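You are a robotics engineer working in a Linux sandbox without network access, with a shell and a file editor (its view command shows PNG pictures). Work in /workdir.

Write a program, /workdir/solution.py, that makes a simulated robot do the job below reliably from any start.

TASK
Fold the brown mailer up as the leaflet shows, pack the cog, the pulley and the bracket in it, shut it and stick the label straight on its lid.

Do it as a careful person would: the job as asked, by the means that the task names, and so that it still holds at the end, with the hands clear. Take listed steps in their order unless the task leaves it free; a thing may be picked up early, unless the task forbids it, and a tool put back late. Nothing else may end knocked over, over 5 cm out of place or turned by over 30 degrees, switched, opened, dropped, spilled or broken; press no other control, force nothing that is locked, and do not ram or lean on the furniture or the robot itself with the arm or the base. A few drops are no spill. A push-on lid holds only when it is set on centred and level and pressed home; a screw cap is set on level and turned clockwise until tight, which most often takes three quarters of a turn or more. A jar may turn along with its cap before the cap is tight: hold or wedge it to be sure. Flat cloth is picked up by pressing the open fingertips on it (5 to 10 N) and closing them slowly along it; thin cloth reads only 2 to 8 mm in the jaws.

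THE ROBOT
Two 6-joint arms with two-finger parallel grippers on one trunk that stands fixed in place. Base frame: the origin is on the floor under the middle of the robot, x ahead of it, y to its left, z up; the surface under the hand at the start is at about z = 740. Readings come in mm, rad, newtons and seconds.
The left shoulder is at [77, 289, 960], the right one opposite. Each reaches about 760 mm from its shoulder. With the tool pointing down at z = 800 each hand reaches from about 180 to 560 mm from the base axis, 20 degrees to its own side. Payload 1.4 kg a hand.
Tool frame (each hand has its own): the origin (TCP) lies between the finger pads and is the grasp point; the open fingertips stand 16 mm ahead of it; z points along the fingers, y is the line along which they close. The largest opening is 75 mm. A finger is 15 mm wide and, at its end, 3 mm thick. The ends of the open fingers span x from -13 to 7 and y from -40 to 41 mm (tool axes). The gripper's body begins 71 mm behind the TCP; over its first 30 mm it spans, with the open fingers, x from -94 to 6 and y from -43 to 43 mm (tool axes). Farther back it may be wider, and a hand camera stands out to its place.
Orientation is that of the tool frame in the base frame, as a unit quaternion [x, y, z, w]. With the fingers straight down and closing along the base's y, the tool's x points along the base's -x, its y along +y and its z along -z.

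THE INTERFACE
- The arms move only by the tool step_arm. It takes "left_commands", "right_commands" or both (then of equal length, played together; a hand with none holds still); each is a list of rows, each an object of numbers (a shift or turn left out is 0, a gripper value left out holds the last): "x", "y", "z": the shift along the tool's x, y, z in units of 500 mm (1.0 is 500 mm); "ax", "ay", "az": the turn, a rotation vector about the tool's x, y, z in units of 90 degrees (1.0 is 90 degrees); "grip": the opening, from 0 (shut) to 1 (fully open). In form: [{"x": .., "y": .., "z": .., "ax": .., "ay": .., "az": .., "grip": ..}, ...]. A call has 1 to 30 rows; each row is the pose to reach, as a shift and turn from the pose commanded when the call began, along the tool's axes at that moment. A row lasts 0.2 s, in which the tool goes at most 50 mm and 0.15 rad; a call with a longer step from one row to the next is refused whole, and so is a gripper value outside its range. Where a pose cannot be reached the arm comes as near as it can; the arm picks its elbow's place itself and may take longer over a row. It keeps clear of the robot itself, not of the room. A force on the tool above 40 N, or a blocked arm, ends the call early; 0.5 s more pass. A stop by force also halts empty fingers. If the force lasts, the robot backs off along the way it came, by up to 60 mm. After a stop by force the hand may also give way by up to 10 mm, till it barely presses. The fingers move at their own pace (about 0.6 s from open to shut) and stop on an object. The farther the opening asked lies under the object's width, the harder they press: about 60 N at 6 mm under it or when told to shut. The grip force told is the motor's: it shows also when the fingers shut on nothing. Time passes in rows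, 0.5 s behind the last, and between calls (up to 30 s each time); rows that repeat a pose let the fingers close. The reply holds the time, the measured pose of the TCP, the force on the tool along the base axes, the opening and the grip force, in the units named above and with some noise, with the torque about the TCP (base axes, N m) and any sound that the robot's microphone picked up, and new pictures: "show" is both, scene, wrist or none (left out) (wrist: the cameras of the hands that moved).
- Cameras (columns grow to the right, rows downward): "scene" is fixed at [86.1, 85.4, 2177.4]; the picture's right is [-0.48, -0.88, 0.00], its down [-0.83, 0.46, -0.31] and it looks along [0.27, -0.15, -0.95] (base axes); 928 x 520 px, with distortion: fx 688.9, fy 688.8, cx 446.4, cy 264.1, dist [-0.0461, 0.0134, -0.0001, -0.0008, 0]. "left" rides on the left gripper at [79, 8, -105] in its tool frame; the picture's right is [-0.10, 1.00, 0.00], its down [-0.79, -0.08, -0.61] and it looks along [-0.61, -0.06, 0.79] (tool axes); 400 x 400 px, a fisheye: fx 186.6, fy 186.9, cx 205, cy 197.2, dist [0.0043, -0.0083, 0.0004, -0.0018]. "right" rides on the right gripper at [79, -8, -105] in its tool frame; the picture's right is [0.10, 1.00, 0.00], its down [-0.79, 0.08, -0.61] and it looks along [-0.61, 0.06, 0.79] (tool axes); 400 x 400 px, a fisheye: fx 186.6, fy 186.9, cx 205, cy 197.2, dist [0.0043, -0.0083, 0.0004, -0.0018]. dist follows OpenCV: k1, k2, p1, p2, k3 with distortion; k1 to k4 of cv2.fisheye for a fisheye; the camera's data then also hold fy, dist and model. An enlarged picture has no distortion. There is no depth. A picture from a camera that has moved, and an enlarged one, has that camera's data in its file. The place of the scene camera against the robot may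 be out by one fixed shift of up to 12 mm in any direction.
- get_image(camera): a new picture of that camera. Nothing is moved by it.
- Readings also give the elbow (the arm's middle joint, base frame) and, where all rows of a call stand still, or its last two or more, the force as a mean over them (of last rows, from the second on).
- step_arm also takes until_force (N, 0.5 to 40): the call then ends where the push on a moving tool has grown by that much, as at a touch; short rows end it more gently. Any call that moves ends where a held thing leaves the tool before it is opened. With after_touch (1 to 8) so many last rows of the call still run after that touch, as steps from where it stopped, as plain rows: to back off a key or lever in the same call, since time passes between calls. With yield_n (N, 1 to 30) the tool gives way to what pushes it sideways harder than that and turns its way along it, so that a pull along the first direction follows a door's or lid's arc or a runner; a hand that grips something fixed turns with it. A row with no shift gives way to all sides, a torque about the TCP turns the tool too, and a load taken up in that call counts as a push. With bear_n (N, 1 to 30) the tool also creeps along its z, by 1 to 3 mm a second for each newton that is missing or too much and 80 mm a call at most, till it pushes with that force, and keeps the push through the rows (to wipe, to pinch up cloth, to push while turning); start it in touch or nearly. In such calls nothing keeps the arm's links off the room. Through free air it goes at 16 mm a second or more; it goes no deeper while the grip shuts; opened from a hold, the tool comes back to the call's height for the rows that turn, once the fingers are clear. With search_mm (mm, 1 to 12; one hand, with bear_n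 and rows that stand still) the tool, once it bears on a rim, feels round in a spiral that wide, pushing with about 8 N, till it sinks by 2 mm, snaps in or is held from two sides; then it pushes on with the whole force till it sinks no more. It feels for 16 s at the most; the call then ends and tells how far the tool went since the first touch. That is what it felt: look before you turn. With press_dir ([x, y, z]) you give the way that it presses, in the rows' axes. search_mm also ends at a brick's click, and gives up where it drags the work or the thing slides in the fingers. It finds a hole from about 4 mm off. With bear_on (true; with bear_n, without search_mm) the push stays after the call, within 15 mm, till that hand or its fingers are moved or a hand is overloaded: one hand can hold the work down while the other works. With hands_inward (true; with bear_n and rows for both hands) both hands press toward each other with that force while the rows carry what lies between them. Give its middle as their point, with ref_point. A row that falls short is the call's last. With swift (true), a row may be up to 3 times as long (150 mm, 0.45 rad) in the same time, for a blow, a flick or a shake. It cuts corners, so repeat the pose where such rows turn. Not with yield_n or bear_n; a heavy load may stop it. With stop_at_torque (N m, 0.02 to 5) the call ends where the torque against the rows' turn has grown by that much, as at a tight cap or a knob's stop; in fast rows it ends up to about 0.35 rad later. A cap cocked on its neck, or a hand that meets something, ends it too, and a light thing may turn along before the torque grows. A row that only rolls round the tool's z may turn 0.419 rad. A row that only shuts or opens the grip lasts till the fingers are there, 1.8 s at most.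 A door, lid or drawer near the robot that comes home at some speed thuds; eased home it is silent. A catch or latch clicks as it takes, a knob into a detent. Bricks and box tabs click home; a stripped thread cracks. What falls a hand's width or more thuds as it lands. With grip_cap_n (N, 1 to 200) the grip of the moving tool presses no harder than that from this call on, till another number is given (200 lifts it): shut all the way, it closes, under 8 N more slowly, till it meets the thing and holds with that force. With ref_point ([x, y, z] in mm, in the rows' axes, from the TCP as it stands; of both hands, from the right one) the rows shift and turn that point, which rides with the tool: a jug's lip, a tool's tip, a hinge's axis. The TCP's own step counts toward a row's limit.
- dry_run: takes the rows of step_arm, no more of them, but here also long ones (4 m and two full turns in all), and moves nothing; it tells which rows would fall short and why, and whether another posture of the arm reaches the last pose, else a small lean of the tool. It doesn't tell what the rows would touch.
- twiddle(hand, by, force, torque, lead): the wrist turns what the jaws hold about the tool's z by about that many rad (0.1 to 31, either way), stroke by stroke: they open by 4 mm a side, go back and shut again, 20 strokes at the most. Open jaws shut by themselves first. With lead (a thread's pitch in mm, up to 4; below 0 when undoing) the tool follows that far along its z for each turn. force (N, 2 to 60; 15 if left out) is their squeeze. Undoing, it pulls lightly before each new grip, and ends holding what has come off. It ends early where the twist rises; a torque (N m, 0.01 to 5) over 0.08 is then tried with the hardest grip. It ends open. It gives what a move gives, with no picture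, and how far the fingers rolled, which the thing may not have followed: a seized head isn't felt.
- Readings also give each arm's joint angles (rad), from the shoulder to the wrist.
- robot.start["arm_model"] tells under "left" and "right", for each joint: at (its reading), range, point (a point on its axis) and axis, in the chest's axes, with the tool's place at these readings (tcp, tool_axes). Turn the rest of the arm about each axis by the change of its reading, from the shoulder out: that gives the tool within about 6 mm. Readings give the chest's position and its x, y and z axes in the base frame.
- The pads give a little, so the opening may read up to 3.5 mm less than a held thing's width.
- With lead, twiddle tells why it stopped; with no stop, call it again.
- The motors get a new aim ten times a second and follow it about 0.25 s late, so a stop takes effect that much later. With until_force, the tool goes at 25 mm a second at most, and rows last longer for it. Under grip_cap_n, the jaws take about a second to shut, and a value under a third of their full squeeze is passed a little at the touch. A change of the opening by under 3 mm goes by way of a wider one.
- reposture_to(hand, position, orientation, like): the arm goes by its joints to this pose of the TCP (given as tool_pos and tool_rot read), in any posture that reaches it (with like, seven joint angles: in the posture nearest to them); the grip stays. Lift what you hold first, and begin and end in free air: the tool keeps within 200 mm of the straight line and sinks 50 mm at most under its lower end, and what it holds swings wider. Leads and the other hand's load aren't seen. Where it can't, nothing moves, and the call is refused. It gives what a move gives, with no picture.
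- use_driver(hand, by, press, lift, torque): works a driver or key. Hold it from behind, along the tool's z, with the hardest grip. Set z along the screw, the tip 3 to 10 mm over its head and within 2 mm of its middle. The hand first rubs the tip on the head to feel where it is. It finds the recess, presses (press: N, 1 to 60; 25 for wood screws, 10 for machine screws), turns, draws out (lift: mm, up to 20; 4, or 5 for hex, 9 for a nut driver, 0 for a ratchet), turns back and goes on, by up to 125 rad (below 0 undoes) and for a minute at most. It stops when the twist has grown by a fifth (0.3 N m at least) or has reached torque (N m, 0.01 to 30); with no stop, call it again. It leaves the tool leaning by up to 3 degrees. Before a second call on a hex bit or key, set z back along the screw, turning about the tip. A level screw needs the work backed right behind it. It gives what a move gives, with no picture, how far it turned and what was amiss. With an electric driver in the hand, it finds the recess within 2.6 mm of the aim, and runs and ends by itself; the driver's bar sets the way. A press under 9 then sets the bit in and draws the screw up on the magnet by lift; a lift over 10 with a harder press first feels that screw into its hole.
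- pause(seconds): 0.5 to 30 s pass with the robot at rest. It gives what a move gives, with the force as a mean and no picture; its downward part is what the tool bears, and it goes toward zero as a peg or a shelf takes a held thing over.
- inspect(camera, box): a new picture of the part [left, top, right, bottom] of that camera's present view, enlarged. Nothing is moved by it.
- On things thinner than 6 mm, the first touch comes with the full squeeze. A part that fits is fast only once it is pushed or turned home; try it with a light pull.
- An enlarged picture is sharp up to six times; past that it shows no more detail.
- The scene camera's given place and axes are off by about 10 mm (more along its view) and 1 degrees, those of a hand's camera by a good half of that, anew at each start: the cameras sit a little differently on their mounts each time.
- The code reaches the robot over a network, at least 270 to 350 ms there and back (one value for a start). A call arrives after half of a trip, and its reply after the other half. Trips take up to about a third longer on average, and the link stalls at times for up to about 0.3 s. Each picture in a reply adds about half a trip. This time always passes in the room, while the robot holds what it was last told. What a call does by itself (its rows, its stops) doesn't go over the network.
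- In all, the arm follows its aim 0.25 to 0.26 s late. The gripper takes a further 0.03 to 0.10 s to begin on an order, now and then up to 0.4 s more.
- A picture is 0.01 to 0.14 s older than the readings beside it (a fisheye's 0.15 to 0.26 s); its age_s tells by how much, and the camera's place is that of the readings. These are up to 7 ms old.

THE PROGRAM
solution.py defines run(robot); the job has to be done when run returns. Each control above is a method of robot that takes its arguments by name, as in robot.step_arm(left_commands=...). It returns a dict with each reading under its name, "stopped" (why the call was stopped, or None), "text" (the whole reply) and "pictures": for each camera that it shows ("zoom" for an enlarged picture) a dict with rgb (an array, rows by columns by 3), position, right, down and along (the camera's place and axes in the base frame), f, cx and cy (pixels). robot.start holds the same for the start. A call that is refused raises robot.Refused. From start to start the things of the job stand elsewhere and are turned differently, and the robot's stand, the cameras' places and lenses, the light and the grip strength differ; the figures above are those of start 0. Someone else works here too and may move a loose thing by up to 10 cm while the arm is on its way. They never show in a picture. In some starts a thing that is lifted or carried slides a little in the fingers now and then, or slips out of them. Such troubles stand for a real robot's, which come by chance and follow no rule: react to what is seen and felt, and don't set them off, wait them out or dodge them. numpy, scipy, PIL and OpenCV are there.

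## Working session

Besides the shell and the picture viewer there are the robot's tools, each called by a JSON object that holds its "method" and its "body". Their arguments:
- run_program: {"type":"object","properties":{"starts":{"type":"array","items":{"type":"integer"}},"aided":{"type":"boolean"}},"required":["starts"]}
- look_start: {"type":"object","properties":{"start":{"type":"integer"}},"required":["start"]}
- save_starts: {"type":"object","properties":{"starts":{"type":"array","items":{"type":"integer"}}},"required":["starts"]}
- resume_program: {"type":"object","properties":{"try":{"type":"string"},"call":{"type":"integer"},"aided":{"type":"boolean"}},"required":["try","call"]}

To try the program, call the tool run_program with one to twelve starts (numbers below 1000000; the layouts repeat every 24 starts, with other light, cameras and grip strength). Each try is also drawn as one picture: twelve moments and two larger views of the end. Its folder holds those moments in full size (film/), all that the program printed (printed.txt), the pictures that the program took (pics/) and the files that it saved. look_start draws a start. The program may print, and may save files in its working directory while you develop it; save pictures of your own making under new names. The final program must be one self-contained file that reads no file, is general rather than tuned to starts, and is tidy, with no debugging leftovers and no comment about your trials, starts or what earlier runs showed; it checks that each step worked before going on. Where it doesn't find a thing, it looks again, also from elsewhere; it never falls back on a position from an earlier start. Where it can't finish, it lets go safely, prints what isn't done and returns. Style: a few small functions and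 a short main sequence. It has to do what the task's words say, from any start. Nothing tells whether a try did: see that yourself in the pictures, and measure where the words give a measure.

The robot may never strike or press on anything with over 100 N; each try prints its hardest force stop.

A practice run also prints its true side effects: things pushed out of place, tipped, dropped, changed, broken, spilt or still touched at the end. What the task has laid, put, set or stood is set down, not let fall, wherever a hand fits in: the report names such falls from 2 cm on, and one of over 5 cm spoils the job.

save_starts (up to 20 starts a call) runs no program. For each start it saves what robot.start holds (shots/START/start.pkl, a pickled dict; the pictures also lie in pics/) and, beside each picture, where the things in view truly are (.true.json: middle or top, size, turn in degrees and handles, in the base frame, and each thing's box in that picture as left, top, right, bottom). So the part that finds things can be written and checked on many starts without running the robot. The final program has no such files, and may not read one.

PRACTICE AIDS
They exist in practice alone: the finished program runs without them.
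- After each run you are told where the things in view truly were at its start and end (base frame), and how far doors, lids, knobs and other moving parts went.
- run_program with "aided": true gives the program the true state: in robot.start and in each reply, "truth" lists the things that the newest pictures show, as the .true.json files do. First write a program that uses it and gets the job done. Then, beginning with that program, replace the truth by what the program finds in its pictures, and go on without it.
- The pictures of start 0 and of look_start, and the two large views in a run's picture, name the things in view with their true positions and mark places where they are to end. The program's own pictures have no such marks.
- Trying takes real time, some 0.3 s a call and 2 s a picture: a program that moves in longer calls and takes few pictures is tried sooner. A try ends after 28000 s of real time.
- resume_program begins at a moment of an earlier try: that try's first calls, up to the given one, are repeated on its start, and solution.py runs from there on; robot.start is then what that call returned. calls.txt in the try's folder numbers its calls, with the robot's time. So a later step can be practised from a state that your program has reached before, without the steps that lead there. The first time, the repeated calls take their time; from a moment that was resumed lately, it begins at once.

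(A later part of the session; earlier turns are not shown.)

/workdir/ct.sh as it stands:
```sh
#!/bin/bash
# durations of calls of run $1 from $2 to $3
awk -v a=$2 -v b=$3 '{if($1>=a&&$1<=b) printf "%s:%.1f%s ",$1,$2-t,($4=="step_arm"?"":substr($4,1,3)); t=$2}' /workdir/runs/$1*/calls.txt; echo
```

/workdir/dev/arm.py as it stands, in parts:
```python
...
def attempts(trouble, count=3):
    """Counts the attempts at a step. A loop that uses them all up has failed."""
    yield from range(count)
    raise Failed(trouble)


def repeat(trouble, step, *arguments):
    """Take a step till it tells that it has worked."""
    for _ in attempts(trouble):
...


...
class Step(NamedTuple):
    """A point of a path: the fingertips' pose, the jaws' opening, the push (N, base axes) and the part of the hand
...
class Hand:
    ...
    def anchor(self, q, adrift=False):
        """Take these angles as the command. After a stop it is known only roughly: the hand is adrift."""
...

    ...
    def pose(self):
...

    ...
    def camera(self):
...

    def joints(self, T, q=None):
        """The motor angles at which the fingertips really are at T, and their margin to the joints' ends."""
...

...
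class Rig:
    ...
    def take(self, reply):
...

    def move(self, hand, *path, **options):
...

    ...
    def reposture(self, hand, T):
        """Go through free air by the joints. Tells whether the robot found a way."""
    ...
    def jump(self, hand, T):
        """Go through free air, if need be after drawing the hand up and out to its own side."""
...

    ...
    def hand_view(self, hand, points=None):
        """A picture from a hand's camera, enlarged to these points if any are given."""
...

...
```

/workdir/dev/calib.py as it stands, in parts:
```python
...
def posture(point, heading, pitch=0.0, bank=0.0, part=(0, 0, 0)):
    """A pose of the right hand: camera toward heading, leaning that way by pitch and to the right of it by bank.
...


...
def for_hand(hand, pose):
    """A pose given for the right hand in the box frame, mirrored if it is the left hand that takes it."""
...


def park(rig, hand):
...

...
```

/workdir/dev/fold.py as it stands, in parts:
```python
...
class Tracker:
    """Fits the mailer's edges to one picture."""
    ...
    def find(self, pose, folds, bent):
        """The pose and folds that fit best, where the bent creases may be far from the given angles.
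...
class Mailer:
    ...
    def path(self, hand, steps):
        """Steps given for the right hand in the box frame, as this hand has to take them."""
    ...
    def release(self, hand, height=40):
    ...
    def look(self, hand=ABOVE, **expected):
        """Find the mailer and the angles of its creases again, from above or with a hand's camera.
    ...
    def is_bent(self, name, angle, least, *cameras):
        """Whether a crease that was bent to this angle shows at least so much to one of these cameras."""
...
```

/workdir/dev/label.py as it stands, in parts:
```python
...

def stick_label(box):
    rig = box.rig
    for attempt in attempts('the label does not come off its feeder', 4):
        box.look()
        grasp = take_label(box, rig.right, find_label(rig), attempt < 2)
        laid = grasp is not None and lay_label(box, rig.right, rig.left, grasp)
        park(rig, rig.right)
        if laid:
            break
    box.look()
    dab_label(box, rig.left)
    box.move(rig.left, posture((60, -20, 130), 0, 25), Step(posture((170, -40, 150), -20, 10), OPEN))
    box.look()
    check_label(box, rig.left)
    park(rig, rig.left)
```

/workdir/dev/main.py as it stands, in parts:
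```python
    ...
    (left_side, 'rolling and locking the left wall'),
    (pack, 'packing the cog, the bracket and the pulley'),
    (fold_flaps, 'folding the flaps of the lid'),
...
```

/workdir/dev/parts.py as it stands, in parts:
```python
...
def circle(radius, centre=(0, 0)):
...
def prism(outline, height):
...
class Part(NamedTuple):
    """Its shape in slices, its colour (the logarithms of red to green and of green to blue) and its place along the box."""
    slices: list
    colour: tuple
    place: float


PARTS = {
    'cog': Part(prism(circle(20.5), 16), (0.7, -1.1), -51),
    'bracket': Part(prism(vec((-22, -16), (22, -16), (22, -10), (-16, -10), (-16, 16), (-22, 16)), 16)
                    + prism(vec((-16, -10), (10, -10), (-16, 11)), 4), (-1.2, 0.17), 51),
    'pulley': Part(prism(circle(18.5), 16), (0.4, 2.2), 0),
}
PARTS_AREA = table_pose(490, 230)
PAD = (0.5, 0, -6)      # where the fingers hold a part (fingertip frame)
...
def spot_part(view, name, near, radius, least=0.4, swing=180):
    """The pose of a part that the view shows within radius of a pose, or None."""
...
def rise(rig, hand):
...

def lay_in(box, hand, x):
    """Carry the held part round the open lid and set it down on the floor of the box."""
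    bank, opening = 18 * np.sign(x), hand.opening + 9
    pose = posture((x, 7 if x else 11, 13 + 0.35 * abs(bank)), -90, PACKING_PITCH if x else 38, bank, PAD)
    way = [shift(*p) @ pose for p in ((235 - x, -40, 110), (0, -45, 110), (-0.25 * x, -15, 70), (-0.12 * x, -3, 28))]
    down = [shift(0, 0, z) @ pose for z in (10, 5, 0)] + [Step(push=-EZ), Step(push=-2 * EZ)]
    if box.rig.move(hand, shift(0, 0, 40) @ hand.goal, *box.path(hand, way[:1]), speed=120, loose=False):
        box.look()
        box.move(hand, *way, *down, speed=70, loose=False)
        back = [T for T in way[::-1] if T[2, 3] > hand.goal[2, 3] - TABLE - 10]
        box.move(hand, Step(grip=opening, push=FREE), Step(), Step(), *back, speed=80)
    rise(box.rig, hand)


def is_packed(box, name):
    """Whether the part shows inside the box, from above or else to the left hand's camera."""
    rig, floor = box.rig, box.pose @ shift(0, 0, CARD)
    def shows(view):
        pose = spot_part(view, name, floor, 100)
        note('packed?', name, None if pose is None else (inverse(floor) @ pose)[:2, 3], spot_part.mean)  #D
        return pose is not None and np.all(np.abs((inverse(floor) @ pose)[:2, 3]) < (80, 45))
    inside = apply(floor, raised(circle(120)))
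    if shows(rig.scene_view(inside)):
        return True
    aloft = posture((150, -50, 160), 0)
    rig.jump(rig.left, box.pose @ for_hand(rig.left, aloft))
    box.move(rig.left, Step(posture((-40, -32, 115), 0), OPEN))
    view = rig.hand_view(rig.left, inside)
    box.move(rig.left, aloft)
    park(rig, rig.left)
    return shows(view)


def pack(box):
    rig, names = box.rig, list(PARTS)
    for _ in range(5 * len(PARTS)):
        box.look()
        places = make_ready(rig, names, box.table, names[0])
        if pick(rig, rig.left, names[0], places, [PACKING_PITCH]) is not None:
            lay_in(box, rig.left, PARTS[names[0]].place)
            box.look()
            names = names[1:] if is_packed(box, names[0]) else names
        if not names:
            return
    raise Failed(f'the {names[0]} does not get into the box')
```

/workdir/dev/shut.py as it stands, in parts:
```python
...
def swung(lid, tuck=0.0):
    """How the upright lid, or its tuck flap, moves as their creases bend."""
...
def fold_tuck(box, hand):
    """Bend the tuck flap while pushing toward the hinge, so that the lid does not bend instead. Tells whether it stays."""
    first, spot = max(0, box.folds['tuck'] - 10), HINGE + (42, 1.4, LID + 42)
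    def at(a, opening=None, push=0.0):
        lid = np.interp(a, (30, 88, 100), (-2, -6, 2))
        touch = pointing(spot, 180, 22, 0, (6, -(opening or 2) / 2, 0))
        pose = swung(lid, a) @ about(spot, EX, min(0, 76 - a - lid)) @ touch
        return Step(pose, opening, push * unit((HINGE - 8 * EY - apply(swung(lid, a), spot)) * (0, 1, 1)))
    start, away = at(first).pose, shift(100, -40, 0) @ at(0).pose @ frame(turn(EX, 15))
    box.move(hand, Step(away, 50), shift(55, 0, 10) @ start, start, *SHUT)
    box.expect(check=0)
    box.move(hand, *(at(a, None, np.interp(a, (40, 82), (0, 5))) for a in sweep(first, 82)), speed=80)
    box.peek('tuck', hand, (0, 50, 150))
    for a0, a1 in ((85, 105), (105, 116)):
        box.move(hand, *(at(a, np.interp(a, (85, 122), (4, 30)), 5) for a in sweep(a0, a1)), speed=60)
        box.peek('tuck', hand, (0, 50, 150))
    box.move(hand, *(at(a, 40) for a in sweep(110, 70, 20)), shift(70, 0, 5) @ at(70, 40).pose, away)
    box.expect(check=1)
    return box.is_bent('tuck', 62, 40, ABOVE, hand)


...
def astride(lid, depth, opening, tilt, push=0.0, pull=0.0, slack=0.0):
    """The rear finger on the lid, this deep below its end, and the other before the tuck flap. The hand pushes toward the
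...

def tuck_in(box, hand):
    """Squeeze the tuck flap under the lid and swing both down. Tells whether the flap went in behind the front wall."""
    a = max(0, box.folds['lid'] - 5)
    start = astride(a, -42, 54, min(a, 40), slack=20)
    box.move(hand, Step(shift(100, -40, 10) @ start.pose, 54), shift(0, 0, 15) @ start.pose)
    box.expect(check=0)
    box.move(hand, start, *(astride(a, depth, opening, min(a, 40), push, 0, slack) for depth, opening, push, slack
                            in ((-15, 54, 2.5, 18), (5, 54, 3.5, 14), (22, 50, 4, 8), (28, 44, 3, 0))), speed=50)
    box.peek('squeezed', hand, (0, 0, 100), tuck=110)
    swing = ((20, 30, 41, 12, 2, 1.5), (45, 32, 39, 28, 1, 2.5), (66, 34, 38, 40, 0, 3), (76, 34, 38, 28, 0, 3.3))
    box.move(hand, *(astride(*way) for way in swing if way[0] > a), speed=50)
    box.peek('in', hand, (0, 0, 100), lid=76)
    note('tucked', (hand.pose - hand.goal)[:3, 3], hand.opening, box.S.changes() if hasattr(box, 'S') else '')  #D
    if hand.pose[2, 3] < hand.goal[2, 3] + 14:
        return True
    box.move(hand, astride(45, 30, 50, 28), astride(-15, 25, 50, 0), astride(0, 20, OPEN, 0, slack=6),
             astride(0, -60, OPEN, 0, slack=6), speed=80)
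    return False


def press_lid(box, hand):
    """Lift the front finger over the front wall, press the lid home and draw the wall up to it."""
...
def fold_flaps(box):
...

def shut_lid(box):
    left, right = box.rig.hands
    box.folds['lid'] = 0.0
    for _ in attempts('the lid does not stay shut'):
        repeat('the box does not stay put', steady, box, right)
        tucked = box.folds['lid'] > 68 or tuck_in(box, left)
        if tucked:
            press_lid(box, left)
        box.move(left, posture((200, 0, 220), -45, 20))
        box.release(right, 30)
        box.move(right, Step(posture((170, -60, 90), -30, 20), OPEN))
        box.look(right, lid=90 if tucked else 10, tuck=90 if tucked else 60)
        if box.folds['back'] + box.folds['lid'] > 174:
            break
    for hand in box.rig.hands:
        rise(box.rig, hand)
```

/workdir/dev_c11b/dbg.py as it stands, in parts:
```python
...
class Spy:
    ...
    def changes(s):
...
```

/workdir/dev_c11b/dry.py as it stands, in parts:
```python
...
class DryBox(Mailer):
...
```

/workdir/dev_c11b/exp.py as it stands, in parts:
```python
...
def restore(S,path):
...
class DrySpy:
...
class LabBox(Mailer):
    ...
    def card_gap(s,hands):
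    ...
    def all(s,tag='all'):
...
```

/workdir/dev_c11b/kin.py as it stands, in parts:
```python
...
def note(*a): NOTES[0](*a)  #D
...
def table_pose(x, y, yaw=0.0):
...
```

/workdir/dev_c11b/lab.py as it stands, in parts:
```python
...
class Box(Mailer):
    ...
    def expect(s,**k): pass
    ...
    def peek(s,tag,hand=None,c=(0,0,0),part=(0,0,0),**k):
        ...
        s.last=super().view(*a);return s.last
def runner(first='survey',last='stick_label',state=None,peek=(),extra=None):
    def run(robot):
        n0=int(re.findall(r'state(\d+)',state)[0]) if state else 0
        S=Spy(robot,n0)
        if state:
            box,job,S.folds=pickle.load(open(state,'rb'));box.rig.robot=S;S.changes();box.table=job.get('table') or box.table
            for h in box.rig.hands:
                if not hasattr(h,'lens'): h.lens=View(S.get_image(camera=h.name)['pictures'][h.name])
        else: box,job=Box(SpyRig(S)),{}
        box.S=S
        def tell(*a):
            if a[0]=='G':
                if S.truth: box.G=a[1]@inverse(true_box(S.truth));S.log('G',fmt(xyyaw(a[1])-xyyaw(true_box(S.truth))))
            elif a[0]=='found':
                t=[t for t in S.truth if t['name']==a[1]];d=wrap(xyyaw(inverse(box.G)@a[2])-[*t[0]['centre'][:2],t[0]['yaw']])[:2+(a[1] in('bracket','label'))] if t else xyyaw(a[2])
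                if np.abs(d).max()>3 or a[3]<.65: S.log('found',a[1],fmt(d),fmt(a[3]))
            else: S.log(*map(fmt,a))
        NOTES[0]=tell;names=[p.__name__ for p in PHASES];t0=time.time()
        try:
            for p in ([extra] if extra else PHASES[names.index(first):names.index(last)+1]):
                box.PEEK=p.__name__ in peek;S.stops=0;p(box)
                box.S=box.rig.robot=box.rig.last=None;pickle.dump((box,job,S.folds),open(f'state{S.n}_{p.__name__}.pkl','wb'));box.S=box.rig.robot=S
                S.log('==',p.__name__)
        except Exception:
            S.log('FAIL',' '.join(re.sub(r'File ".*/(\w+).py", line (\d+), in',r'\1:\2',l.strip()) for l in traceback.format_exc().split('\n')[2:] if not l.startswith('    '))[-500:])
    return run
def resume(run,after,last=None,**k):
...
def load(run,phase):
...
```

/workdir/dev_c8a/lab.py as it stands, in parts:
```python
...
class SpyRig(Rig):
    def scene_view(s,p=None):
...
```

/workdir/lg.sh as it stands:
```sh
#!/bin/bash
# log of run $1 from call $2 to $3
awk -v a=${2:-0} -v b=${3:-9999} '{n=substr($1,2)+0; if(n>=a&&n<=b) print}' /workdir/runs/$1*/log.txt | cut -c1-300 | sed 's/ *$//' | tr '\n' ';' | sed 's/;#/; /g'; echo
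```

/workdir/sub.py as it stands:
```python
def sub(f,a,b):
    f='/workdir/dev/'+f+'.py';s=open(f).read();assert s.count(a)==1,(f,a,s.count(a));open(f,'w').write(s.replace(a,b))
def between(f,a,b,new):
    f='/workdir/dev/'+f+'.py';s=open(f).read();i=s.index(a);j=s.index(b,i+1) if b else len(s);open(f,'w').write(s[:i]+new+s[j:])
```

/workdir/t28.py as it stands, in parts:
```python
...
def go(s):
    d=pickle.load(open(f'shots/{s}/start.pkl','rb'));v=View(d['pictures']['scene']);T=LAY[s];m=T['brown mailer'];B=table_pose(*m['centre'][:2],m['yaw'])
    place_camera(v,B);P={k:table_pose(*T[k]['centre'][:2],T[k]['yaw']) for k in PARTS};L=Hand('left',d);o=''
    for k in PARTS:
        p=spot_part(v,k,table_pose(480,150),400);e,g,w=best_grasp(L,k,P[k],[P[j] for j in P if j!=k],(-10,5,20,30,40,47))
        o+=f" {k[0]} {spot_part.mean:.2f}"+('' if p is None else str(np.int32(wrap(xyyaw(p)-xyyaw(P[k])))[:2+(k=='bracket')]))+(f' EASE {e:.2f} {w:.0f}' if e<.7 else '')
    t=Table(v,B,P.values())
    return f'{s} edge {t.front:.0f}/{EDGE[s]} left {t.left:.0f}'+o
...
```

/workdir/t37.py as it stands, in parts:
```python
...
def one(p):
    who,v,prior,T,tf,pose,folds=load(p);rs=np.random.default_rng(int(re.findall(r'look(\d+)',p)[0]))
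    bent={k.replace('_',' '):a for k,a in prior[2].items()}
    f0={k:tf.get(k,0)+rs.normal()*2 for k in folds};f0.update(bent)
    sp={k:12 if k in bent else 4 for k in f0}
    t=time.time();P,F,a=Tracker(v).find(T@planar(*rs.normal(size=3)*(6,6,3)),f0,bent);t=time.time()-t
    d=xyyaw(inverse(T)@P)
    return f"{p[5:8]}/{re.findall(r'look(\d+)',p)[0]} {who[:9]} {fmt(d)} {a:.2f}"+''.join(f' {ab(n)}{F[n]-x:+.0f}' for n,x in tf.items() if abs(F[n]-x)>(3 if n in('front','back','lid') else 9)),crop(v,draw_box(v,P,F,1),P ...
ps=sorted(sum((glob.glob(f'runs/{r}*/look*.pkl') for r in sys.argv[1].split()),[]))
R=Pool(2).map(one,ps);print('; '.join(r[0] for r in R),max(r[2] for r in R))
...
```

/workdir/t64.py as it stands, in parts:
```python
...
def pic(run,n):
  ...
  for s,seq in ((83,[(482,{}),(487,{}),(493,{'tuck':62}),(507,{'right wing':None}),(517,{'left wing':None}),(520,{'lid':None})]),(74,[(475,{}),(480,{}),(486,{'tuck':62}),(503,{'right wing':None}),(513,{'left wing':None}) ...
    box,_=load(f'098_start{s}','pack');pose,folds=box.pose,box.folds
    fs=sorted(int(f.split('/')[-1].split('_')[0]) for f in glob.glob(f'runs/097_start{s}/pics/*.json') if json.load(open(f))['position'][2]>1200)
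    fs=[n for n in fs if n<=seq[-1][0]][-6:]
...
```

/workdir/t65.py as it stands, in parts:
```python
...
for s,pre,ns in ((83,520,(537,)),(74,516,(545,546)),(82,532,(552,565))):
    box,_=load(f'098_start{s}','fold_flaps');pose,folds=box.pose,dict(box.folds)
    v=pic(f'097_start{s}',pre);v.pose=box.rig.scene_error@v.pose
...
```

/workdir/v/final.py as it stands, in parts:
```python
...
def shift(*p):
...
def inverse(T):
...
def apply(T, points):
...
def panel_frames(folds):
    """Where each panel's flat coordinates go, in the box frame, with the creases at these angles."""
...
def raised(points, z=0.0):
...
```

```bash
cd /workdir; grep -h "shut_lid\*" runs/09[4-8]*/log.txt | cut -c1-200; cat > t66.py <<'E'
from t64 import *
import os
for r in sorted(glob.glob('runs/09[0-6]*')):
    fs=sorted(glob.glob(r+'/look*.pkl'),key=lambda f:int(re.findall(r'look(\d+)',f)[0]))
    L=[pickle.load(open(f,'rb')) for f in fs[-8:]];who=[l[0] for l in L]
    if 'stick_label' not in who or 'steady' not in who: continue
    pre=L[who.index('steady')];l=L[who.index('stick_label')]
    v=l[1];v.rgb=np.float32(cv2.imdecode(v.rgb,1));T=Tracker(v);out=''
    for lid,tuck in ((0,50),(40,55),(70,70),(90,90)):
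        p,f,sh=T.find(pre[5],{**pre[6],'lid':lid,'tuck':tuck},{'lid':lid} if lid<90 else {})
        out+=f" | {f['lid']:.0f}+{f['back']:.0f} {sh:.2f}"
    print(r[5:],f"true {l[4]['lid']:.0f}+{l[4]['back']:.0f}",out)
E
time python t66.py
```

```text
#488 shut_lid* LT=90 back=91 front=89 lid=91 tuck=88 ERR (0.1 -2.8 0.7) 
#516 shut_lid* LT=90 X=413 back=91 front=89 lid=91 tuck=88  
#508 shut_lid* back=91 lid=92 tuck=88  !RT+13 !front+7 
#512 shut_lid* LT=90 X=403 Y=100 back=91 front=88 lid=92 tuck=88 yaw=-88  !tuck+33 0.73
#478 shut_lid* X=408 back=91 front=88 lid=92 tuck=88 yaw=-88  
#512 shut_lid* back=91 front=87 lid=92 tuck=88 ERR (1.1 -2 0.1) !tuck+32 
#504 shut_lid* LT=90 back=91 front=88 lid=92 tuck=88  !tuck+42 
#468 shut_lid* LT=91 X=404 back=91 front=87 lid=91 tuck=88 ERR (-1.1 -1.7 0.2) !tuck+38 
#502 shut_lid* LT=89 back=91 front=87 lid=91 tuck=88 ERR (-0.6 -1.7 -0.5) !RI+12 !RW+17 !tuck+35 
#483 shut_lid* LT=90 back=91  !RW-16 
#496 shut_lid* back=91 ERR (-1.4 -1.7 -0.2) !tuck+41 
#502 shut_lid* LT=90 back=91 ERR (0.4 -1.7 0.1) 
090_start25 true 91+91  | 16+92 0.76 | 33+92 0.84 | 72+98 0.76 | 90+93 0.81
090_start26 true 92+91  | 17+94 0.71 | 39+92 0.73 | 87+80 0.68 | 87+94 0.75
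090_start31 true 92+91  | 11+87 0.72 | 12+86 0.73 | 84+95 0.81 | 88+94 0.92
090_start32 true 92+91  | 15+93 0.75 | 44+90 0.71 | 73+96 0.74 | 92+93 0.87
090_start46 true 92+91  | 51+77 0.74 | 40+80 0.78 | 93+71 0.64 | 88+92 0.89
091_start30 true 91+91  | 6+97 0.74 | 60+103 0.67 | 95+92 0.83 | 91+97 0.83
091_start33 true 92+91  | 1+90 0.71 | 92+90 0.90 | 92+91 0.92 | 91+91 0.92
091_start48 true 92+91  | 8+92 0.76 | 86+91 0.83 | 90+92 0.84 | 91+92 0.88
091_start51 true 92+91  | 15+92 0.71 | 77+96 0.63 | 93+90 0.79 | 95+92 0.87
091_start53 true 92+91  | -0+84 0.71 | 70+100 0.72 | 97+91 0.83 | 92+92 0.88
091_start60 true 92+91  | 5+91 0.76 | 67+99 0.72 | 99+92 0.83 | 91+91 0.92
091_start61 true 92+91  | 6+83 0.63 | 87+92 0.75 | 90+92 0.71 | 91+92 0.83
091_start62 true 92+91  | 10+91 0.76 | 92+91 0.85 | 89+91 0.84 | 92+92 0.89
091_start64 true 91+91  | 6+91 0.70 | 82+91 0.77 | 86+91 0.84 | 91+92 0.90
094_start52 true 91+91  | 7+91 0.77 | 87+96 0.74 | 93+91 0.89 | 92+91 0.93
094_start59 true 91+91  | 12+92 0.73 | 87+91 0.83 | 95+92 0.82 | 93+93 0.87
094_start63 true 92+91  | 8+91 0.69 | 89+91 0.89 | 91+92 0.85 | 92+92 0.88
094_start65 true 92+91  | 7+92 0.75 | 91+91 0.83 | 91+92 0.79 | 92+93 0.85
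094_start66 true 92+91  | 25+86 0.72 | 39+93 0.74 | 98+93 0.82 | 91+93 0.85
094_start67 true 92+91  | 32+92 0.73 | 89+93 0.75 | 91+92 0.76 | 90+92 0.82
094_start68 true 92+91  | -4+88 0.67 | 92+91 0.87 | 95+91 0.85 | 93+92 0.86
094_start69 true 91+91  | 6+94 0.80 | 28+93 0.80 | 91+92 0.84 | 90+93 0.85
094_start71 true 91+91  | 13+93 0.81 | 33+92 0.78 | 94+92 0.83 | 94+92 0.87
real	0m53.704s
user	1m23.352s
sys	0m1.900s
```

```bash
cd /workdir; cat > t67.py <<'E'
from t64 import *
def sc(v,pose):
    o=''
    for name in PARTS:
        p=spot_part(v,name,pose@shift(0,0,CARD),100);o+=f' {spot_part.mean:.2f}'
    return o
for s,pre,ns in ((83,520,(520,537,)),(74,516,(516,532,545,546)),(82,532,(532,552,565))):
    box,_=load(f'098_start{s}','fold_flaps');pose,folds=box.pose,dict(box.folds)
    for n in ns:
        v=pic(f'097_start{s}',n);v.pose=box.rig.scene_error@v.pose;print(s,n,sc(v,pose))
for r in sorted(glob.glob('runs/09[0-6]*')):
    fs=sorted(glob.glob(r+'/look*.pkl'),key=lambda f:int(re.findall(r'look(\d+)',f)[0]))
    L=[pickle.load(open(f,'rb')) for f in fs[-8:]];who=[l[0] for l in L]
    if 'stick_label' not in who or 'steady' not in who: continue
    o=''
    for k in ('steady','shut_lid*','stick_label'):
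        l=L[who.index(k)];v=l[1];v.rgb=np.float32(cv2.imdecode(v.rgb,1));o+=' |'+sc(v,l[5])
    print(r[5:],o)
E
time python t67.py; grep -h "tucked" runs/09[4-8]*/log.txt | cut -c1-200
```

```text
83 520  0.91 0.86 0.93
83 537  0.90 0.84 0.93
74 516  0.93 0.67 0.94
74 532  0.93 0.71 0.94
74 545  0.93 0.67 0.93
74 546  0.92 0.69 0.94
82 532  0.91 0.80 0.93
82 552  0.00 0.00 0.00
82 565  0.00 0.00 0.00
090_start25  | 0.92 0.91 0.94 | 0.00 0.00 0.00 | 0.00 0.00 0.00
090_start26  | 0.92 0.90 0.96 | 0.00 0.00 0.00 | 0.00 0.00 0.00
090_start31  | 0.93 0.78 0.95 | 0.00 0.00 0.00 | 0.00 0.00 0.00
090_start32  | 0.92 0.86 0.96 | 0.00 0.00 0.00 | 0.00 0.00 0.00
090_start46  | 0.46 0.65 0.10 | 0.00 0.00 0.00 | 0.00 0.00 0.00
091_start30  | 0.92 0.88 0.94 | 0.00 0.00 0.00 | -0.06 0.00 -0.06
091_start33  | 0.52 0.00 0.14 | 0.00 0.00 0.00 | 0.00 0.00 0.00
091_start48  | 0.85 0.90 0.94 | 0.00 0.00 0.00 | -0.08 0.00 -0.08
091_start51  | 0.80 0.89 0.93 | 0.00 0.00 0.00 | -0.07 0.00 -0.06
091_start53  | 0.93 0.46 0.93 | 0.00 0.00 0.00 | -0.05 0.00 -0.04
091_start60  | 0.74 0.88 0.56 | 0.00 0.00 0.00 | -0.07 0.00 -0.07
091_start61  | 0.92 0.93 0.96 | 0.00 0.00 0.00 | -0.04 0.00 -0.03
091_start62  | 0.93 0.48 0.89 | 0.00 0.00 0.00 | -0.06 0.00 -0.05
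091_start64  | 0.58 0.78 0.37 | 0.00 0.00 0.00 | -0.07 0.00 -0.07
094_start52  | 0.38 0.77 0.88 | 0.00 0.00 0.00 | -0.06 0.00 -0.06
094_start59  | 0.93 0.66 0.95 | 0.00 0.00 0.00 | -0.06 0.00 -0.06
094_start63  | 0.90 0.69 0.89 | 0.00 0.00 0.00 | -0.06 0.00 -0.06
094_start65  | 0.45 0.82 0.84 | 0.00 0.00 0.00 | -0.05 0.00 -0.04
094_start66  | 0.92 0.91 0.96 | 0.00 0.00 0.00 | -0.04 0.00 -0.04
094_start67  | 0.92 0.90 0.96 | 0.00 0.00 0.00 | -0.04 0.00 -0.03
094_start68  | 0.62 0.89 0.94 | 0.00 0.00 0.00 | -0.07 0.00 -0.06
094_start69  | 0.91 0.82 0.94 | 0.00 0.00 0.00 | -0.05 0.00 -0.05
094_start71  | 0.94 0.86 0.94 | 0.00 0.00 0.00 | -0.04 0.00 -0.03
#479 tucked (-4 0.6 -4.7) 39 LW=89 front=83 lid=78 tuck=97
#505 tucked (-3.5 1.8 -3.2) 38 X=415 front=84 lid=77 tuck=98
#497 tucked (-1 0.5 -1.5) 39 RW=89 X=427 front=84 lid=75 tuck=99
#503 tucked (-3.7 1.3 -4.1) 38 front=83 lid=78 tuck=97
#467 tucked (-5.8 0.4 -4.3) 38 LT=90 X=412 Y=27 front=84 lid=78 tuck=98
#503 tucked (-3.8 2.2 -4.2) 38 lid=78 tuck=98
#495 tucked (-2.9 1.9 -4.5) 38 lid=77 tuck=98
#457 tucked (-1.7 1.1 -1.7) 39 X=408 front=84 lid=76 tuck=98
#493 tucked (-2.8 1.7 -3.1) 38 LW=89 lid=77 tuck=98
#471 tucked (-4 1.9 -3.3) 38 
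#482 tucked (-4.5 -0.1 -3.3) 38 
#488 tucked (-2.7 1 -2.7) 38 
real	0m21.450s
user	0m21.562s
sys	0m0.080s
```

```bash
cd /workdir; cp -r dev dev_c12a; cat dev/dry.py dry.sh; grep -n "def posture" -A12 dev/kin.py; grep -n "def pointing" -A10 dev/kin.py; grep -n "def body_gap" -A22 dev/exp.py
```

```text
from exp import *
from main import *
import main,inspect
class DryRig(Dry):
    def move_both(self,paths,speed=150,**o):
        fr=[f for f in inspect.stack() if 'dry.py' not in f.filename and 'arm.py' not in f.filename and f.function not in ('move','move_both','press','release')][0]
        self.clicks+=1
        key=f'{fr.function}:{fr.lineno}'
        plans={h:h.plan(p,max(speed,200)) for h,p in paths.items()};n=max(map(len,plans.values()))
        g=(99,);b=(99,);t=(99,);c=(99,);m=9;off=0;lean=0
        for i in range(n):
            for h,p in plans.items(): h.advance(p[((i+1)*len(p)-1)//n]);h.q=h.goal_q;h.opening=h.grip;m=min(m,(h.command_q-Q_LOW).min(),(Q_HIGH-h.command_q).min())
            off=max(off,*(max(offset(h)[0],offset(h)[1]*345) for h in plans))
            if (i%3 or not self.full) and i<n-1: continue
            ps=[parts(h.name,h.q,h.grip) for h in self.hands];pc=[parts(h.name,h.command_q,h.grip) for h in self.hands]
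            if self.low is not None: self.low+=[(key,apply(inverse(self.box.pose),cloud(p)[0])) for p in ps]
            g=min(g,*both_gaps(ps,pc));b=min(b,*map(body_gap,pc));t=min(t,*[table_gap(parts(h.name,h.q,h.grip,h.goal)) for h in self.hands])
            if self.full>1 and self.box.folds.get('check',1): c=min(c,self.box.card_gap(paths))
        w=[f'{k} {v[0]:.0f} {" ".join(v[1:])}' for k,v,l in (('arms',g,5),('body',b,3),('table',t,0),('card',c,3)) if v[0]<l]+([f'margin {m:.2f}'] if m<.028 else [])+([f'offset {off:.0f}'] if off>125 else [])
        if w: self.out.append(key+' '+', '.join(w))
        return True
class DryBox(Mailer):
    card_gap=LabBox.card_gap
    def expect(s,**k): s.folds.update({a.replace('_',' '):v for a,v in k.items()})
    def look(s,*a,**k): s.expect(**k)
    def peek(s,*a,c=0,part=0,**k): s.expect(**k)
    def fine(s,a): pass
def dry(X,Y,phases,full=1,low=None,X2=None,folds={}):
    rig,_,_=restore(DrySpy(),'/workdir/runs/026_start14/state419.pkl');rig.__class__=DryRig
    for h in rig.hands: h.errors=h.errors*0;park(rig,h)
    rig.out=[];rig.full=full;rig.low=low
    box=rig.box=DryBox(rig);box.pose=table_pose(X,Y,-90);box.folds.update(folds)
    class T: upright=table_pose(X2 or X,Y,-90)
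    box.table=T;Hand.holds_card=lambda s:True
    try:
        for p in phases: (getattr(main,p) if isinstance(p,str) else p)(box)
    except Exception: rig.out.append(traceback.format_exc()[-300:])
    return rig.out
#!/bin/bash
cd /workdir; python -c "
import solution as s
s.go(s.DrySpy())" 2>&1 | grep -v "^    \|dev/\(arm\|exp\)\|Traceback\|<string>" | uniq | tail -${1:-25}
21:def body_gap(ps):
22-    A,n=cloud([p for p in ps if p[0] not in('upper','elbow')]);d=np.maximum(A[:,0]-162,A[:,2]-860);k=d.argmin();return d[k],n[k]
23-def table_gap(ps):
24-    A,n=cloud([p for p in ps if p[0][:3] not in('upp','elb')]);d=A[:,2]-TABLE+5*np.isin(n,('f+0','f-0'));k=d.argmin();return d[k],n[k]
25-def both_gaps(ps,pc):
26-    w=lambda P:[p for p in P if p[0] in('l4','j5','fore')];a=arm_gap(*map(w,pc))
27-    return [arm_gap(*ps),arm_gap(*pc)+('cmd',),(a[0]-20,a[1],a[2],'cmd'),(lambda b:(b[0]-22,b[1],b[2]))(arm_gap(*map(w,ps)))]
28-def offset(h):
29-    D=inverse(chain(h.name,h.goal_q)[2]@frame(p=-TIP))@chain(h.name,h.command_q)[2]@frame(p=-TIP);return np.linalg.norm(D[:3,3]),np.linalg.norm(rotvec(D[:3,:3]))
30-class Dry(Rig):
31-    """offline: follows goals exactly, reports clearances"""
32-    def move_both(self,paths,speed=150,**o):
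33-        import inspect
34-        fr=[f for f in inspect.stack() if 'exp.py' not in f.filename and 'arm.py' not in f.filename and f.function not in ('move','move_both','press','release')][0]
35-        plans={h:h.plan(p,max(speed,100)) for h,p in paths.items()};n=max(map(len,plans.values()))
36-        g=(99,);b=(99,);t=(99,);c=(99,);m=9;off=0
37-        for i in range(n):
38-            for h,p in plans.items(): h.advance(p[((i+1)*len(p)-1)//n]);h.q=h.goal_q;h.opening=h.grip;m=min(m,(h.command_q-Q_LOW).min(),(Q_HIGH-h.command_q).min())
39-            off=max(off,*(max(offset(h)[0],offset(h)[1]*345) for h in plans))
40-            if i%2 and i<n-1: continue
41-            ps=[parts(h.name,h.q,h.grip) for h in self.hands];pc=[parts(h.name,h.command_q,h.grip) for h in self.hands]
42-            g=min(g,*both_gaps(ps,pc));b=min(b,*map(body_gap,pc));t=min(t,*[table_gap(parts(h.name,h.q,h.grip,h.goal)) for h in self.hands])
43-            if self.box.folds.get('check',1): c=min(c,self.box.card_gap(paths))
```

```bash
cd /workdir; grep -n "def posture" -A10 dev/calib.py dev/cam.py dev/table.py dev/kin.py| cut -d- -f3-; grep -n "def card_gap" -A16 dev/exp.py; cat > t68.py <<'E'
import sys; sys.path.insert(0,'/workdir/dev')
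from dry import *
rig,_,_=restore(DrySpy(),'/workdir/runs/026_start14/state419.pkl');rig.__class__=DryRig
h=rig.left;h.errors=h.errors*0
box=DryBox(rig);box.pose=table_pose(420,60,-90)
box.folds.update({k:90 for k in box.folds if k.split()[-1] not in('lid','tuck','wing')});box.folds['back']=89
def gap(x,y,pitch,bank,grip,d=(0,0,0)):
    pose=shift(*d)@posture((x,y,13+0.35*abs(bank)),-90,pitch,bank,PAD);T=box.pose@for_hand(h,pose)
    q,m=h.joints(T);h.q=h.goal_q=q;h.grip=h.opening=grip;g=box.card_gap({h:0});return f'{g[0]:.0f} {g[1:]} {m:.2f}'
for x,y,p,b in ((0,11,38,0),(0,26,38,0),(0,26,42,0),(0,26,45,0),(0,26,48,0),(0,22,42,0),(51,7,40,18),(46,7,40,18),(46,7,40,15),(46,2,38,15),(46,0,36,15),(-46,7,40,-15),(-46,2,38,-15)):
    print(x,y,p,b,gap(x,y,p,b,48),'|',gap(x,y,p,b,48,(-.12*x,-3,28)),'|',gap(x,y,p,b,48,(-.25*x,-15,70)),'|',gap(x,y,p,b,48,(0,-45,110)))
E
python t68.py
```

```text
dev/calib.py:63:def posture(point, heading, pitch=0.0, bank=0.0, part=(0, 0, 0)):
    """A pose of the right hand: camera toward heading, leaning that way by pitch and to the right of it by bank.
    This part of the hand (fingertip frame) lies at the point."""
    axes = turn(EZ, heading) @ turn(EY, pitch) @ turn(EX, bank) @ np.diag([1.0, -1, -1])
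    return frame(axes, point) @ frame(p=-vec(*part))


def pointing(point, azimuth, dip, roll, part=(0, 0, 0)):
    """A pose of the right hand: fingers toward azimuth, dipping by dip, the camera rolled from below toward the left."""
    axes = turn(EZ, azimuth) @ turn(EY, dip) @ turn(EX, roll) @ aim(EX, -EZ)
    return frame(axes, point) @ frame(p=-vec(*part))
88:    def card_gap(s,hands):
89-        out=[(99,)]
90-        for h in hands:
91-            ps=[p for p in parts(h.name,h.q,h.grip,h.goal) if p[0] not in('f+0','f-0','f+1','f-1')]
92-            out+=[(d,h.name[0]+':'+n) for d,n in panel_gaps(ps,s.pose,s.folds)]
93-        return min(out)
94-    def expect(s,**k):
95-        if s.dry: s.folds.update({a.replace('_',' '):v for a,v in k.items()})
96-    def peek(s,tag,hand=None,c=(0,0,0),part=(0,0,0),**k):
97-        if s.dry:
98-            s.expect(**k);g=s.card_gap(s.rig.hands)
99-            if k and g[0]<5: print('peek',tag,f'{g[0]:.0f}',g[1])
100-            return
101-        s.rig.scene_view(apply(s.pose,vec(*c)+(60 if c[2]>140 else 130)*np.array([(-1,-1,0),(1,1,0),(-1,1,0),(1,-1,0)])))
102-        if hand: s.rep(tag,hand,part)
103-        else: s.S.log(tag,s.S.changes())
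104-    def wrist(s,h,c,r=40):
0 11 38 0 3 ('l:f-2~lid',) 1.03 | 7 ('l:f-2~lid',) 1.04 | 19 ('l:f-2~tuck',) 1.04 | 99 () 1.01
0 26 38 0 -1 ('l:f-2~lid',) 1.09 | -1 ('l:f-2~lid',) 1.09 | 5 ('l:f-2~tuck',) 1.09 | 99 () 1.06
0 26 42 0 -1 ('l:f+2~lid',) 1.02 | -1 ('l:f-2~lid',) 1.02 | 12 ('l:f-2~tuck',) 1.02 | 99 () 0.99
0 26 45 0 1 ('l:f-2~lid',) 0.98 | 5 ('l:f-2~lid',) 0.98 | 17 ('l:f-2~tuck',) 0.97 | 99 () 0.94
0 26 48 0 6 ('l:body~front',) 0.93 | 10 ('l:f-2~lid',) 0.93 | 23 ('l:f-2~tuck',) 0.92 | 99 () 0.89
0 22 42 0 -0 ('l:f-2~lid',) 1.01 | 3 ('l:f-2~lid',) 1.01 | 16 ('l:f-2~tuck',) 1.01 | 99 () 0.98
51 7 40 18 -1 ('l:f-2~lid',) 0.86 | 3 ('l:f-2~lid',) 0.85 | 15 ('l:f-2~tuck',) 0.84 | 99 () 0.83
46 7 40 18 -1 ('l:f-2~lid',) 0.85 | 3 ('l:f-2~lid',) 0.85 | 15 ('l:f-2~tuck',) 0.84 | 99 () 0.83
46 7 40 15 1 ('l:f-2~lid',) 0.90 | 5 ('l:f-2~lid',) 0.89 | 17 ('l:f-2~tuck',) 0.88 | 99 () 0.87
46 2 38 15 3 ('l:f-2~lid',) 0.92 | 6 ('l:f-2~lid',) 0.92 | 19 ('l:f-2~tuck',) 0.90 | 99 () 0.89
46 0 36 15 2 ('l:f-2~lid',) 0.94 | 5 ('l:f-2~lid',) 0.94 | 18 ('l:f-2~tuck',) 0.93 | 99 () 0.92
-46 7 40 -15 1 ('l:f+2~lid',) 0.96 | 5 ('l:f+2~lid',) 0.94 | 17 ('l:f+2~tuck',) 0.92 | 99 () 0.93
-46 2 38 -15 3 ('l:f+2~lid',) 0.97 | 6 ('l:f+2~lid',) 0.95 | 19 ('l:f+2~tuck',) 0.94 | 99 () 0.94
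```

```bash
cd /workdir; cat > e1.py <<'E'
from sub import *
sub('parts','''and its place along the box."""
    slices: list
    colour: tuple
    place: float''','''and its place in the box."""
    slices: list
    colour: tuple
    place: tuple''')
between('parts',"PARTS = {","PARTS_AREA",'''PARTS = {
    'pulley': Part(prism(circle(18.5), 16), (0.4, 2.2), (0, 24)),
    'cog': Part(prism(circle(20.5), 16), (0.7, -1.1), (-43, 2)),
    'bracket': Part(prism(vec((-22, -16), (22, -16), (22, -10), (-16, -10), (-16, 16), (-22, 16)), 16)
                    + prism(vec((-16, -10), (10, -10), (-16, 11)), 4), (-1.2, 0.17), (41, 2)),
}
''')
sub('parts','''def lay_in(box, hand, x):
    """Carry the held part round the open lid and set it down on the floor of the box."""
    bank, opening = 18 * np.sign(x), hand.opening + 9
    pose = posture((x, 7 if x else 11, 13 + 0.35 * abs(bank)), -90, PACKING_PITCH if x else 38, bank, PAD)''',
'''def lay_in(box, hand, x, y):
    """Carry the held part round the open lid and set it down on the floor of the box."""
    bank, opening = 0.35 * x, hand.opening + 8
    pose = posture((x, y, 15 + 0.2 * abs(bank)), -90, 37 + 0.37 * y, bank, PAD)''')
sub('parts','lay_in(box, rig.left, PARTS[names[0]].place)','lay_in(box, rig.left, *PARTS[names[0]].place)')
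between('parts','def is_packed','def pack(','''def shows_inside(box, view, name):
    floor = box.pose @ shift(0, 0, CARD)
    pose = spot_part(view, name, floor, 100)
    note('packed?', name, (inverse(floor) @ pose)[:2, 3], spot_part.mean) if pose is not None else 0  #D
    return pose is not None and np.all(np.abs((inverse(floor) @ pose)[:2, 3]) < (80, 45))


def is_packed(box, name):
    """Whether the part shows inside the box, from above or else to the left hand's camera."""
    rig, inside = box.rig, apply(box.pose, raised(circle(120)))
    if shows_inside(box, rig.scene_view(inside), name):
        return True
    aloft = posture((150, -50, 160), 0)
    rig.jump(rig.left, box.pose @ for_hand(rig.left, aloft))
    box.move(rig.left, Step(posture((-40, -32, 115), 0), OPEN))
    view = rig.hand_view(rig.left, inside)
    box.move(rig.left, aloft)
    park(rig, rig.left)
    return shows_inside(box, view, name)


''')
sub('main',"packing the cog, the bracket and the pulley","packing the pulley, the cog and the bracket")
sub('shut','''    box.move(hand, Step(away, 50), shift(55, 0, 10) @ start, start, *SHUT)
''','''    lean = (apply(panel_frames(box.folds)['tuck'], (42, TUCK_FOLD + 42, 1.4)) - apply(swung(-2, first), spot))[1]
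    note('lean', lean)  #D
    box.move(hand, Step(away, 68), shift(70, lean, 12) @ start)
    box.move(hand, shift(0, lean, 0) @ start, Step(start, 6), *SHUT, speed=80)
''')
sub('shut',"return box.is_bent('tuck', 62, 40, ABOVE, hand)","return box.is_bent('tuck', 62, 40, ABOVE)")
between('shut','def tuck_in','    swing = (','''def tuck_in(box, hand):
    """Squeeze the tuck flap under the lid and swing both down. Tells whether the flap went in behind the front wall."""
    a = max(0, box.folds['lid'] - 5)
    start = astride(a, -42, OPEN, min(a, 40), slack=38)
    box.move(hand, Step(shift(100, -40, 10) @ start.pose, OPEN), shift(0, 0, 15) @ start.pose)
    box.expect(check=0)
    squeeze = ((-15, OPEN, 2.5, 37), (5, 74, 3.5, 33), (16, 64, 4, 22), (22, 50, 4, 8), (28, 44, 3, 0))
    box.move(hand, start, *(astride(a, depth, opening, min(a, 40), push, 0, slack)
                            for depth, opening, push, slack in squeeze), speed=50)
    box.peek('squeezed', hand, (0, 0, 100), tuck=110)
    note('squeezed', (hand.pose - hand.goal)[:3, 3], box.S.changes() if hasattr(box, 'S') else '')  #D
''')
between('shut','def shut_lid',None,'''def is_shut(box, hand):
    """Whether the lid hides the parts from above, and lies level as the hand's camera sees it."""
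    view = box.rig.scene_view(apply(box.pose, raised(circle(120))))
    if any(shows_inside(box, view, name) for name in PARTS):
        box.look(lid=10, tuck=55)
        return False
    box.folds['tuck'] = 90.0
    box.look(hand, lid=90)
    return box.folds['back'] + box.folds['lid'] > 174


def shut_lid(box):
    left, right = box.rig.hands
    box.folds['lid'] = 0.0
    for _ in attempts('the lid does not stay shut'):
        repeat('the box does not stay put', steady, box, right)
        if box.folds['lid'] > 68 or tuck_in(box, left):
            press_lid(box, left)
        box.move(left, posture((200, 0, 220), -45, 20))
        box.release(right, 30)
        box.move(right, Step(posture((170, -60, 90), -30, 20), OPEN))
        if is_shut(box, right):
            break
        if box.folds['lid'] < 20:
            fold_flaps(box)
    box.folds.update(back=91.0, lid=91.0, tuck=90.0)
    for hand in box.rig.hands:
        rise(box.rig, hand)
''')
sub('lab','''def runner(first='survey',last='stick_label',state=None,peek=(),extra=None):''','''def runner(first='survey',last='stick_label',state=None,peek=(),extra=None,sync=False):''')
sub('lab','''        box.S=S
        def tell''','''        box.S=S
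        if sync:
            box.rig.take(S.pause(seconds=0.5))
            for h in box.rig.hands: h.anchor(h.q,True);h.grip=h.opening;box.rig.reposture(h,h.pose)
        def tell''')
E
python e1.py; cat > solution.py <<'E'
import sys; sys.path.insert(0,'/workdir/dev')
from lab import *
def extra(box):
    box.look();box.PEEK=True;shut_lid(box)
run=resume('098_start83','fold_flaps',extra=extra,sync=True)
E
python -c "import solution"; sed -n 512,535p runs/097_start83/calls.txt | cut -c1-100
```

```text
512 1010.4 s reposture_to
513 1010.7 s inspect
514 1011.6 s inspect
515 1012.2 s inspect
516 1014.1 s pause
517 1014.5 s inspect
518 1016.3 s pause
519 1016.6 s inspect
520 1018.1 s step_arm
521 1019.8 s step_arm
522 1021.9 s step_arm
523 1023.1 s step_arm
524 1025.0 s reposture_to
525 1026.1 s step_arm
526 1027.8 s step_arm
527 1029.8 s step_arm
528 1031.0 s step_arm
529 1032.2 s reposture_to
```

```bash
cd /workdir; ./ct.sh 097_start83 440 512; ./ct.sh 097_start74 430 480
```

```text
440:5.0 441:0.3ins 442:3.8 443:4.1 444:2.8 445:2.6 446:1.3pau 447:0.3ins 448:4.2 449:1.6 450:3.3 451:2.7 452:1.9 453:1.4 454:0.3ins 455:3.9 456:4.2 457:2.2 458:2.7 459:1.3pau 460:0.3ins 461:4.4 462:1.6 463:0.4ins 464:5.3 465:2.5 466:0.3ins 467:3.8 468:3.2 469:3.7 470:2.2 471:2.8 472:2.1 473:2.6 474:2.7 475:1.8 476:3.5 477:1.3pau 478:0.3ins 479:2.5 480:1.8rep 481:1.4 482:2.0rep 483:0.4ins 484:0.7get 485:0.5ins 486:2.2 487:1.7rep 488:1.3 489:1.3pau 490:0.3ins 491:5.3 492:3.7 493:4.5 494:1.3pau 495:0.4ins 496:0.5ins 497:0.9ins 498:0.7ins 499:2.0pau 500:0.3ins 501:1.8pau 502:0.3ins 503:2.0 504:1.7rep 505:1.9 506:1.8 507:1.0 508:1.9 509:3.6 510:2.4 511:1.7 512:2.2rep 
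430:7.6 431:4.8 432:1.9 433:1.6 434:4.9 435:0.3ins 436:2.7pau 437:0.4ins 438:3.7 439:4.1 440:2.3 441:2.7 442:1.3pau 443:0.4ins 444:4.7 445:1.7 446:2.9 447:3.1 448:1.9 449:1.4 450:0.4ins 451:3.9 452:4.1 453:2.3 454:2.7 455:1.4pau 456:0.3ins 457:4.2 458:1.7 459:0.4ins 460:5.5 461:2.4 462:0.4ins 463:3.9 464:3.3 465:3.8 466:2.3 467:2.9 468:2.1 469:2.7 470:2.6 471:1.9 472:3.6 473:1.3pau 474:0.4ins 475:5.8 476:2.6 477:0.3ins 478:3.9 479:3.4 480:3.6 
```

{"method": "resume_program", "body": {"try": "097_start83", "call": 463, "aided": true}}

```text
start 83: the program ran to its end; ended at 1132 s after 106 calls; force stops 0; side effects: none; picture: runs/099_start83/film.png
truly, at the start (base frame, mm): brown mailer middle [553.0, -33.0, 741.0], turned 73.0 degrees; cog middle [350.0, 332.0, 748.0], turned -129.0 degrees; brown mailer inside top [550.0, -32.0, 743.0], turned 73.0 degrees; pulley middle [489.0, 204.0, 748.0], turned 28.0 degrees; bracket middle [615.0, 300.0, 748.0], turned 31.0 degrees; label middle [568.0, -432.0, 815.0], turned -66.0 degrees; brown mailer left lid wing middle [361.0, -86.0, 741.0], turned to 0.0 degrees (shut 90.0, open 0.0); brown mailer left back ear middle [440.0, -117.0, 741.0], turned to 0.0 degrees (shut 90.0, open 0.0); brown mailer lid middle [391.0, 16.0, 741.0], turned to -0.0 degrees (shut 90.0, open 0.0); brown mailer tuck flap middle [315.0, 39.0, 741.0], turned to -0.0 degrees (shut 90.0, open 0.0); brown mailer back wall middle [471.0, -8.0, 741.0], turned to -0.0 degrees (shut 90.0, open 0.0); brown mailer left outer wall middle [516.0, -155.0, 741.0], turned to -0.0 degrees (shut 90.0, open 0.0); brown mailer left wall top middle [505.0, -191.0, 741.0], turned to -0.0 degrees (shut 90.0, open 0.0); brown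 mailer left inner wall middle [495.0, -226.0, 741.0], turned to -0.0 degrees (shut 90.0, open 0.0); brown mailer right lid wing middle [423.0, 118.0, 741.0], turned to 0.0 degrees (shut 90.0, open 0.0); brown mailer right back ear middle [506.0, 99.0, 741.0], turned to 0.0 degrees (shut 90.0, open 0.0)
truly, at the end (base frame, mm): brown mailer middle [410.0, 26.0, 741.0], turned -89.0 degrees; cog middle [413.0, -26.0, 751.0], turned -123.0 degrees; brown mailer inside top [414.0, 26.0, 743.0], turned -89.0 degrees; pulley middle [420.0, 25.0, 751.0], turned 37.0 degrees; label middle [568.0, -432.0, 815.0], turned -66.0 degrees
truly, parts that move: brown mailer left lid wing turns from 90 (shut) to 0 (open) degrees: 0 at the start, -1.5 to 170.4 on the way, 94.9 at the end; brown mailer left back ear turns from 90 (shut) to 0 (open) degrees: 0 at the start, -7.2 to 153.3 on the way, 89.4 at the end; brown mailer lid turns from 90 (shut) to 0 (open) degrees: -0 at the start, -2.5 to 92.7 on the way, 92.5 at the end; brown mailer tuck flap turns from 90 (shut) to 0 (open) degrees: -0 at the start, -0.2 to 121.1 on the way, 87 at the end; brown mailer back wall turns from 90 (shut) to 0 (open) degrees: -0 at the start, -0.3 to 145.5 on the way, 90 at the end; brown mailer left outer wall turns from 90 (shut) to 0 (open) degrees: -0 at the start, -0.4 to 90.4 on the way, 89.5 at the end; brown mailer left wall top turns from 90 (shut) to 0 (open) degrees: -0 at the start, -0 to 94.9 on the way, 85 at the end; brown mailer left inner wall turns from 90 (shut) to 0 (open) degrees: -0 at the start, -0.1 to 121.1 on the way, 92.2 at the end
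```

```bash
cd /workdir; ./lg.sh 099
```

```text
#483 extra LW=88 RI=92 RT=87; 486 steady; 489  . squeezed 10 34 144 | 16 43 137 | F 1 0 0 | 41.7 LT=90 lid=2 tuck=47; 489 squeezed (8.7 6.6 -7.1); 491  . in 10 -31 80 | 16 -3 110 | F 1 -4 13 | 40.7 LT=88 X=409 lid=42 tuck=43; 491 tucked (28 5.8 29) 41; 496 packed? pulley (0 4) 0.93; 497 is_shut X=406 back=83 lid=15 tuck=47 yaw=-88; 500 fold_flaps LI=92; 505 fold_flaps X=411 Y=24 yaw=-90; 505 lean -28; 509  . tuck 40 18 180 | 39 17 178 | F 1 -1 5 | 2.0 lid=2 tuck=82; 511  . tuck 40 2 151 | 40 3 148 | F -0 -2 3 | 20.9 lid=19 tuck=96; 513  . tuck 40 4 140 | 40 1 140 | F 1 -5 6 | 26.1 X=413 lid=23 tuck=100; 515 fold_tuck lid=16; 518  . wing 59 46 114 | 59 44 113 | F 0 0 -0 | 62.0 RW=123; 520  . wing 44 53 114 | 51 56 114 | F 3 -1 0 | 11.4 RW=165 Y=26 lid=5; 523 fold_wing* RW=93 lid=12 ERR (5.6 1.1 -0.7) !RW-13; 530 fold_flaps tuck=55  0.74; 533  . wing 59 46 114 | 59 43 113 | F -0 -3 1 | 61.5 LW=122; 534 STOP row 7 (left hand): the held thing left the tool; 537  . wing 44 53 114 | 50 56 114 | F 2 -0 -0 | 11.0 LW=166 X=415 lid=8; 540 fold_wing* LW=96 lid=12 ERR (-2.6 1.1 0.3) !front+5; 544 fold_flaps X=413 tuck=48; 547 steady; 550  . squeezed 10 26 142 | 13 23 140 | F -3 2 3 | 43.8 LT=87 lid=22 tuck=117; 550 squeezed (-2.6 3.4 -2.3); 552  . in 10 -31 80 | 13 -35 77 | F 1 -1 2 | 38.2 lid=78 tuck=98; 552 tucked (-3.8 3.1 -3.7) 38; 554  . over 20 -53 86 | 20 -50 84 | F -1 1 1 | 50.5 lid=79; 556  . drawn 20 -38 74 | 22 -36 79 | F 2 -5 7 | 21.6 X=411 front=89 lid=81 tuck=121; 558  . pressed 20 -54 65 | 20 -39 80 | F 3 -1 12 | 49.7 front=83 lid=77 tuck=97; 565 is_shut* LT=86 back=91; 568 steady; 570  . over 20 -53 86 | 34 -50 81 | F 1 1 1 | 50.5 lid=81 tuck=96; 572  . drawn 20 -38 74 | 32 -46 65 | F 2 -3 4 | 17.1 front=90 lid=92 tuck=88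; 574  . pressed 20 -54 65 | 29 -57 59 | F 1 -1 6 | 50.2; 581 is_shut*  ERR (-0 -1.6 0.6); 585 == extra;
```

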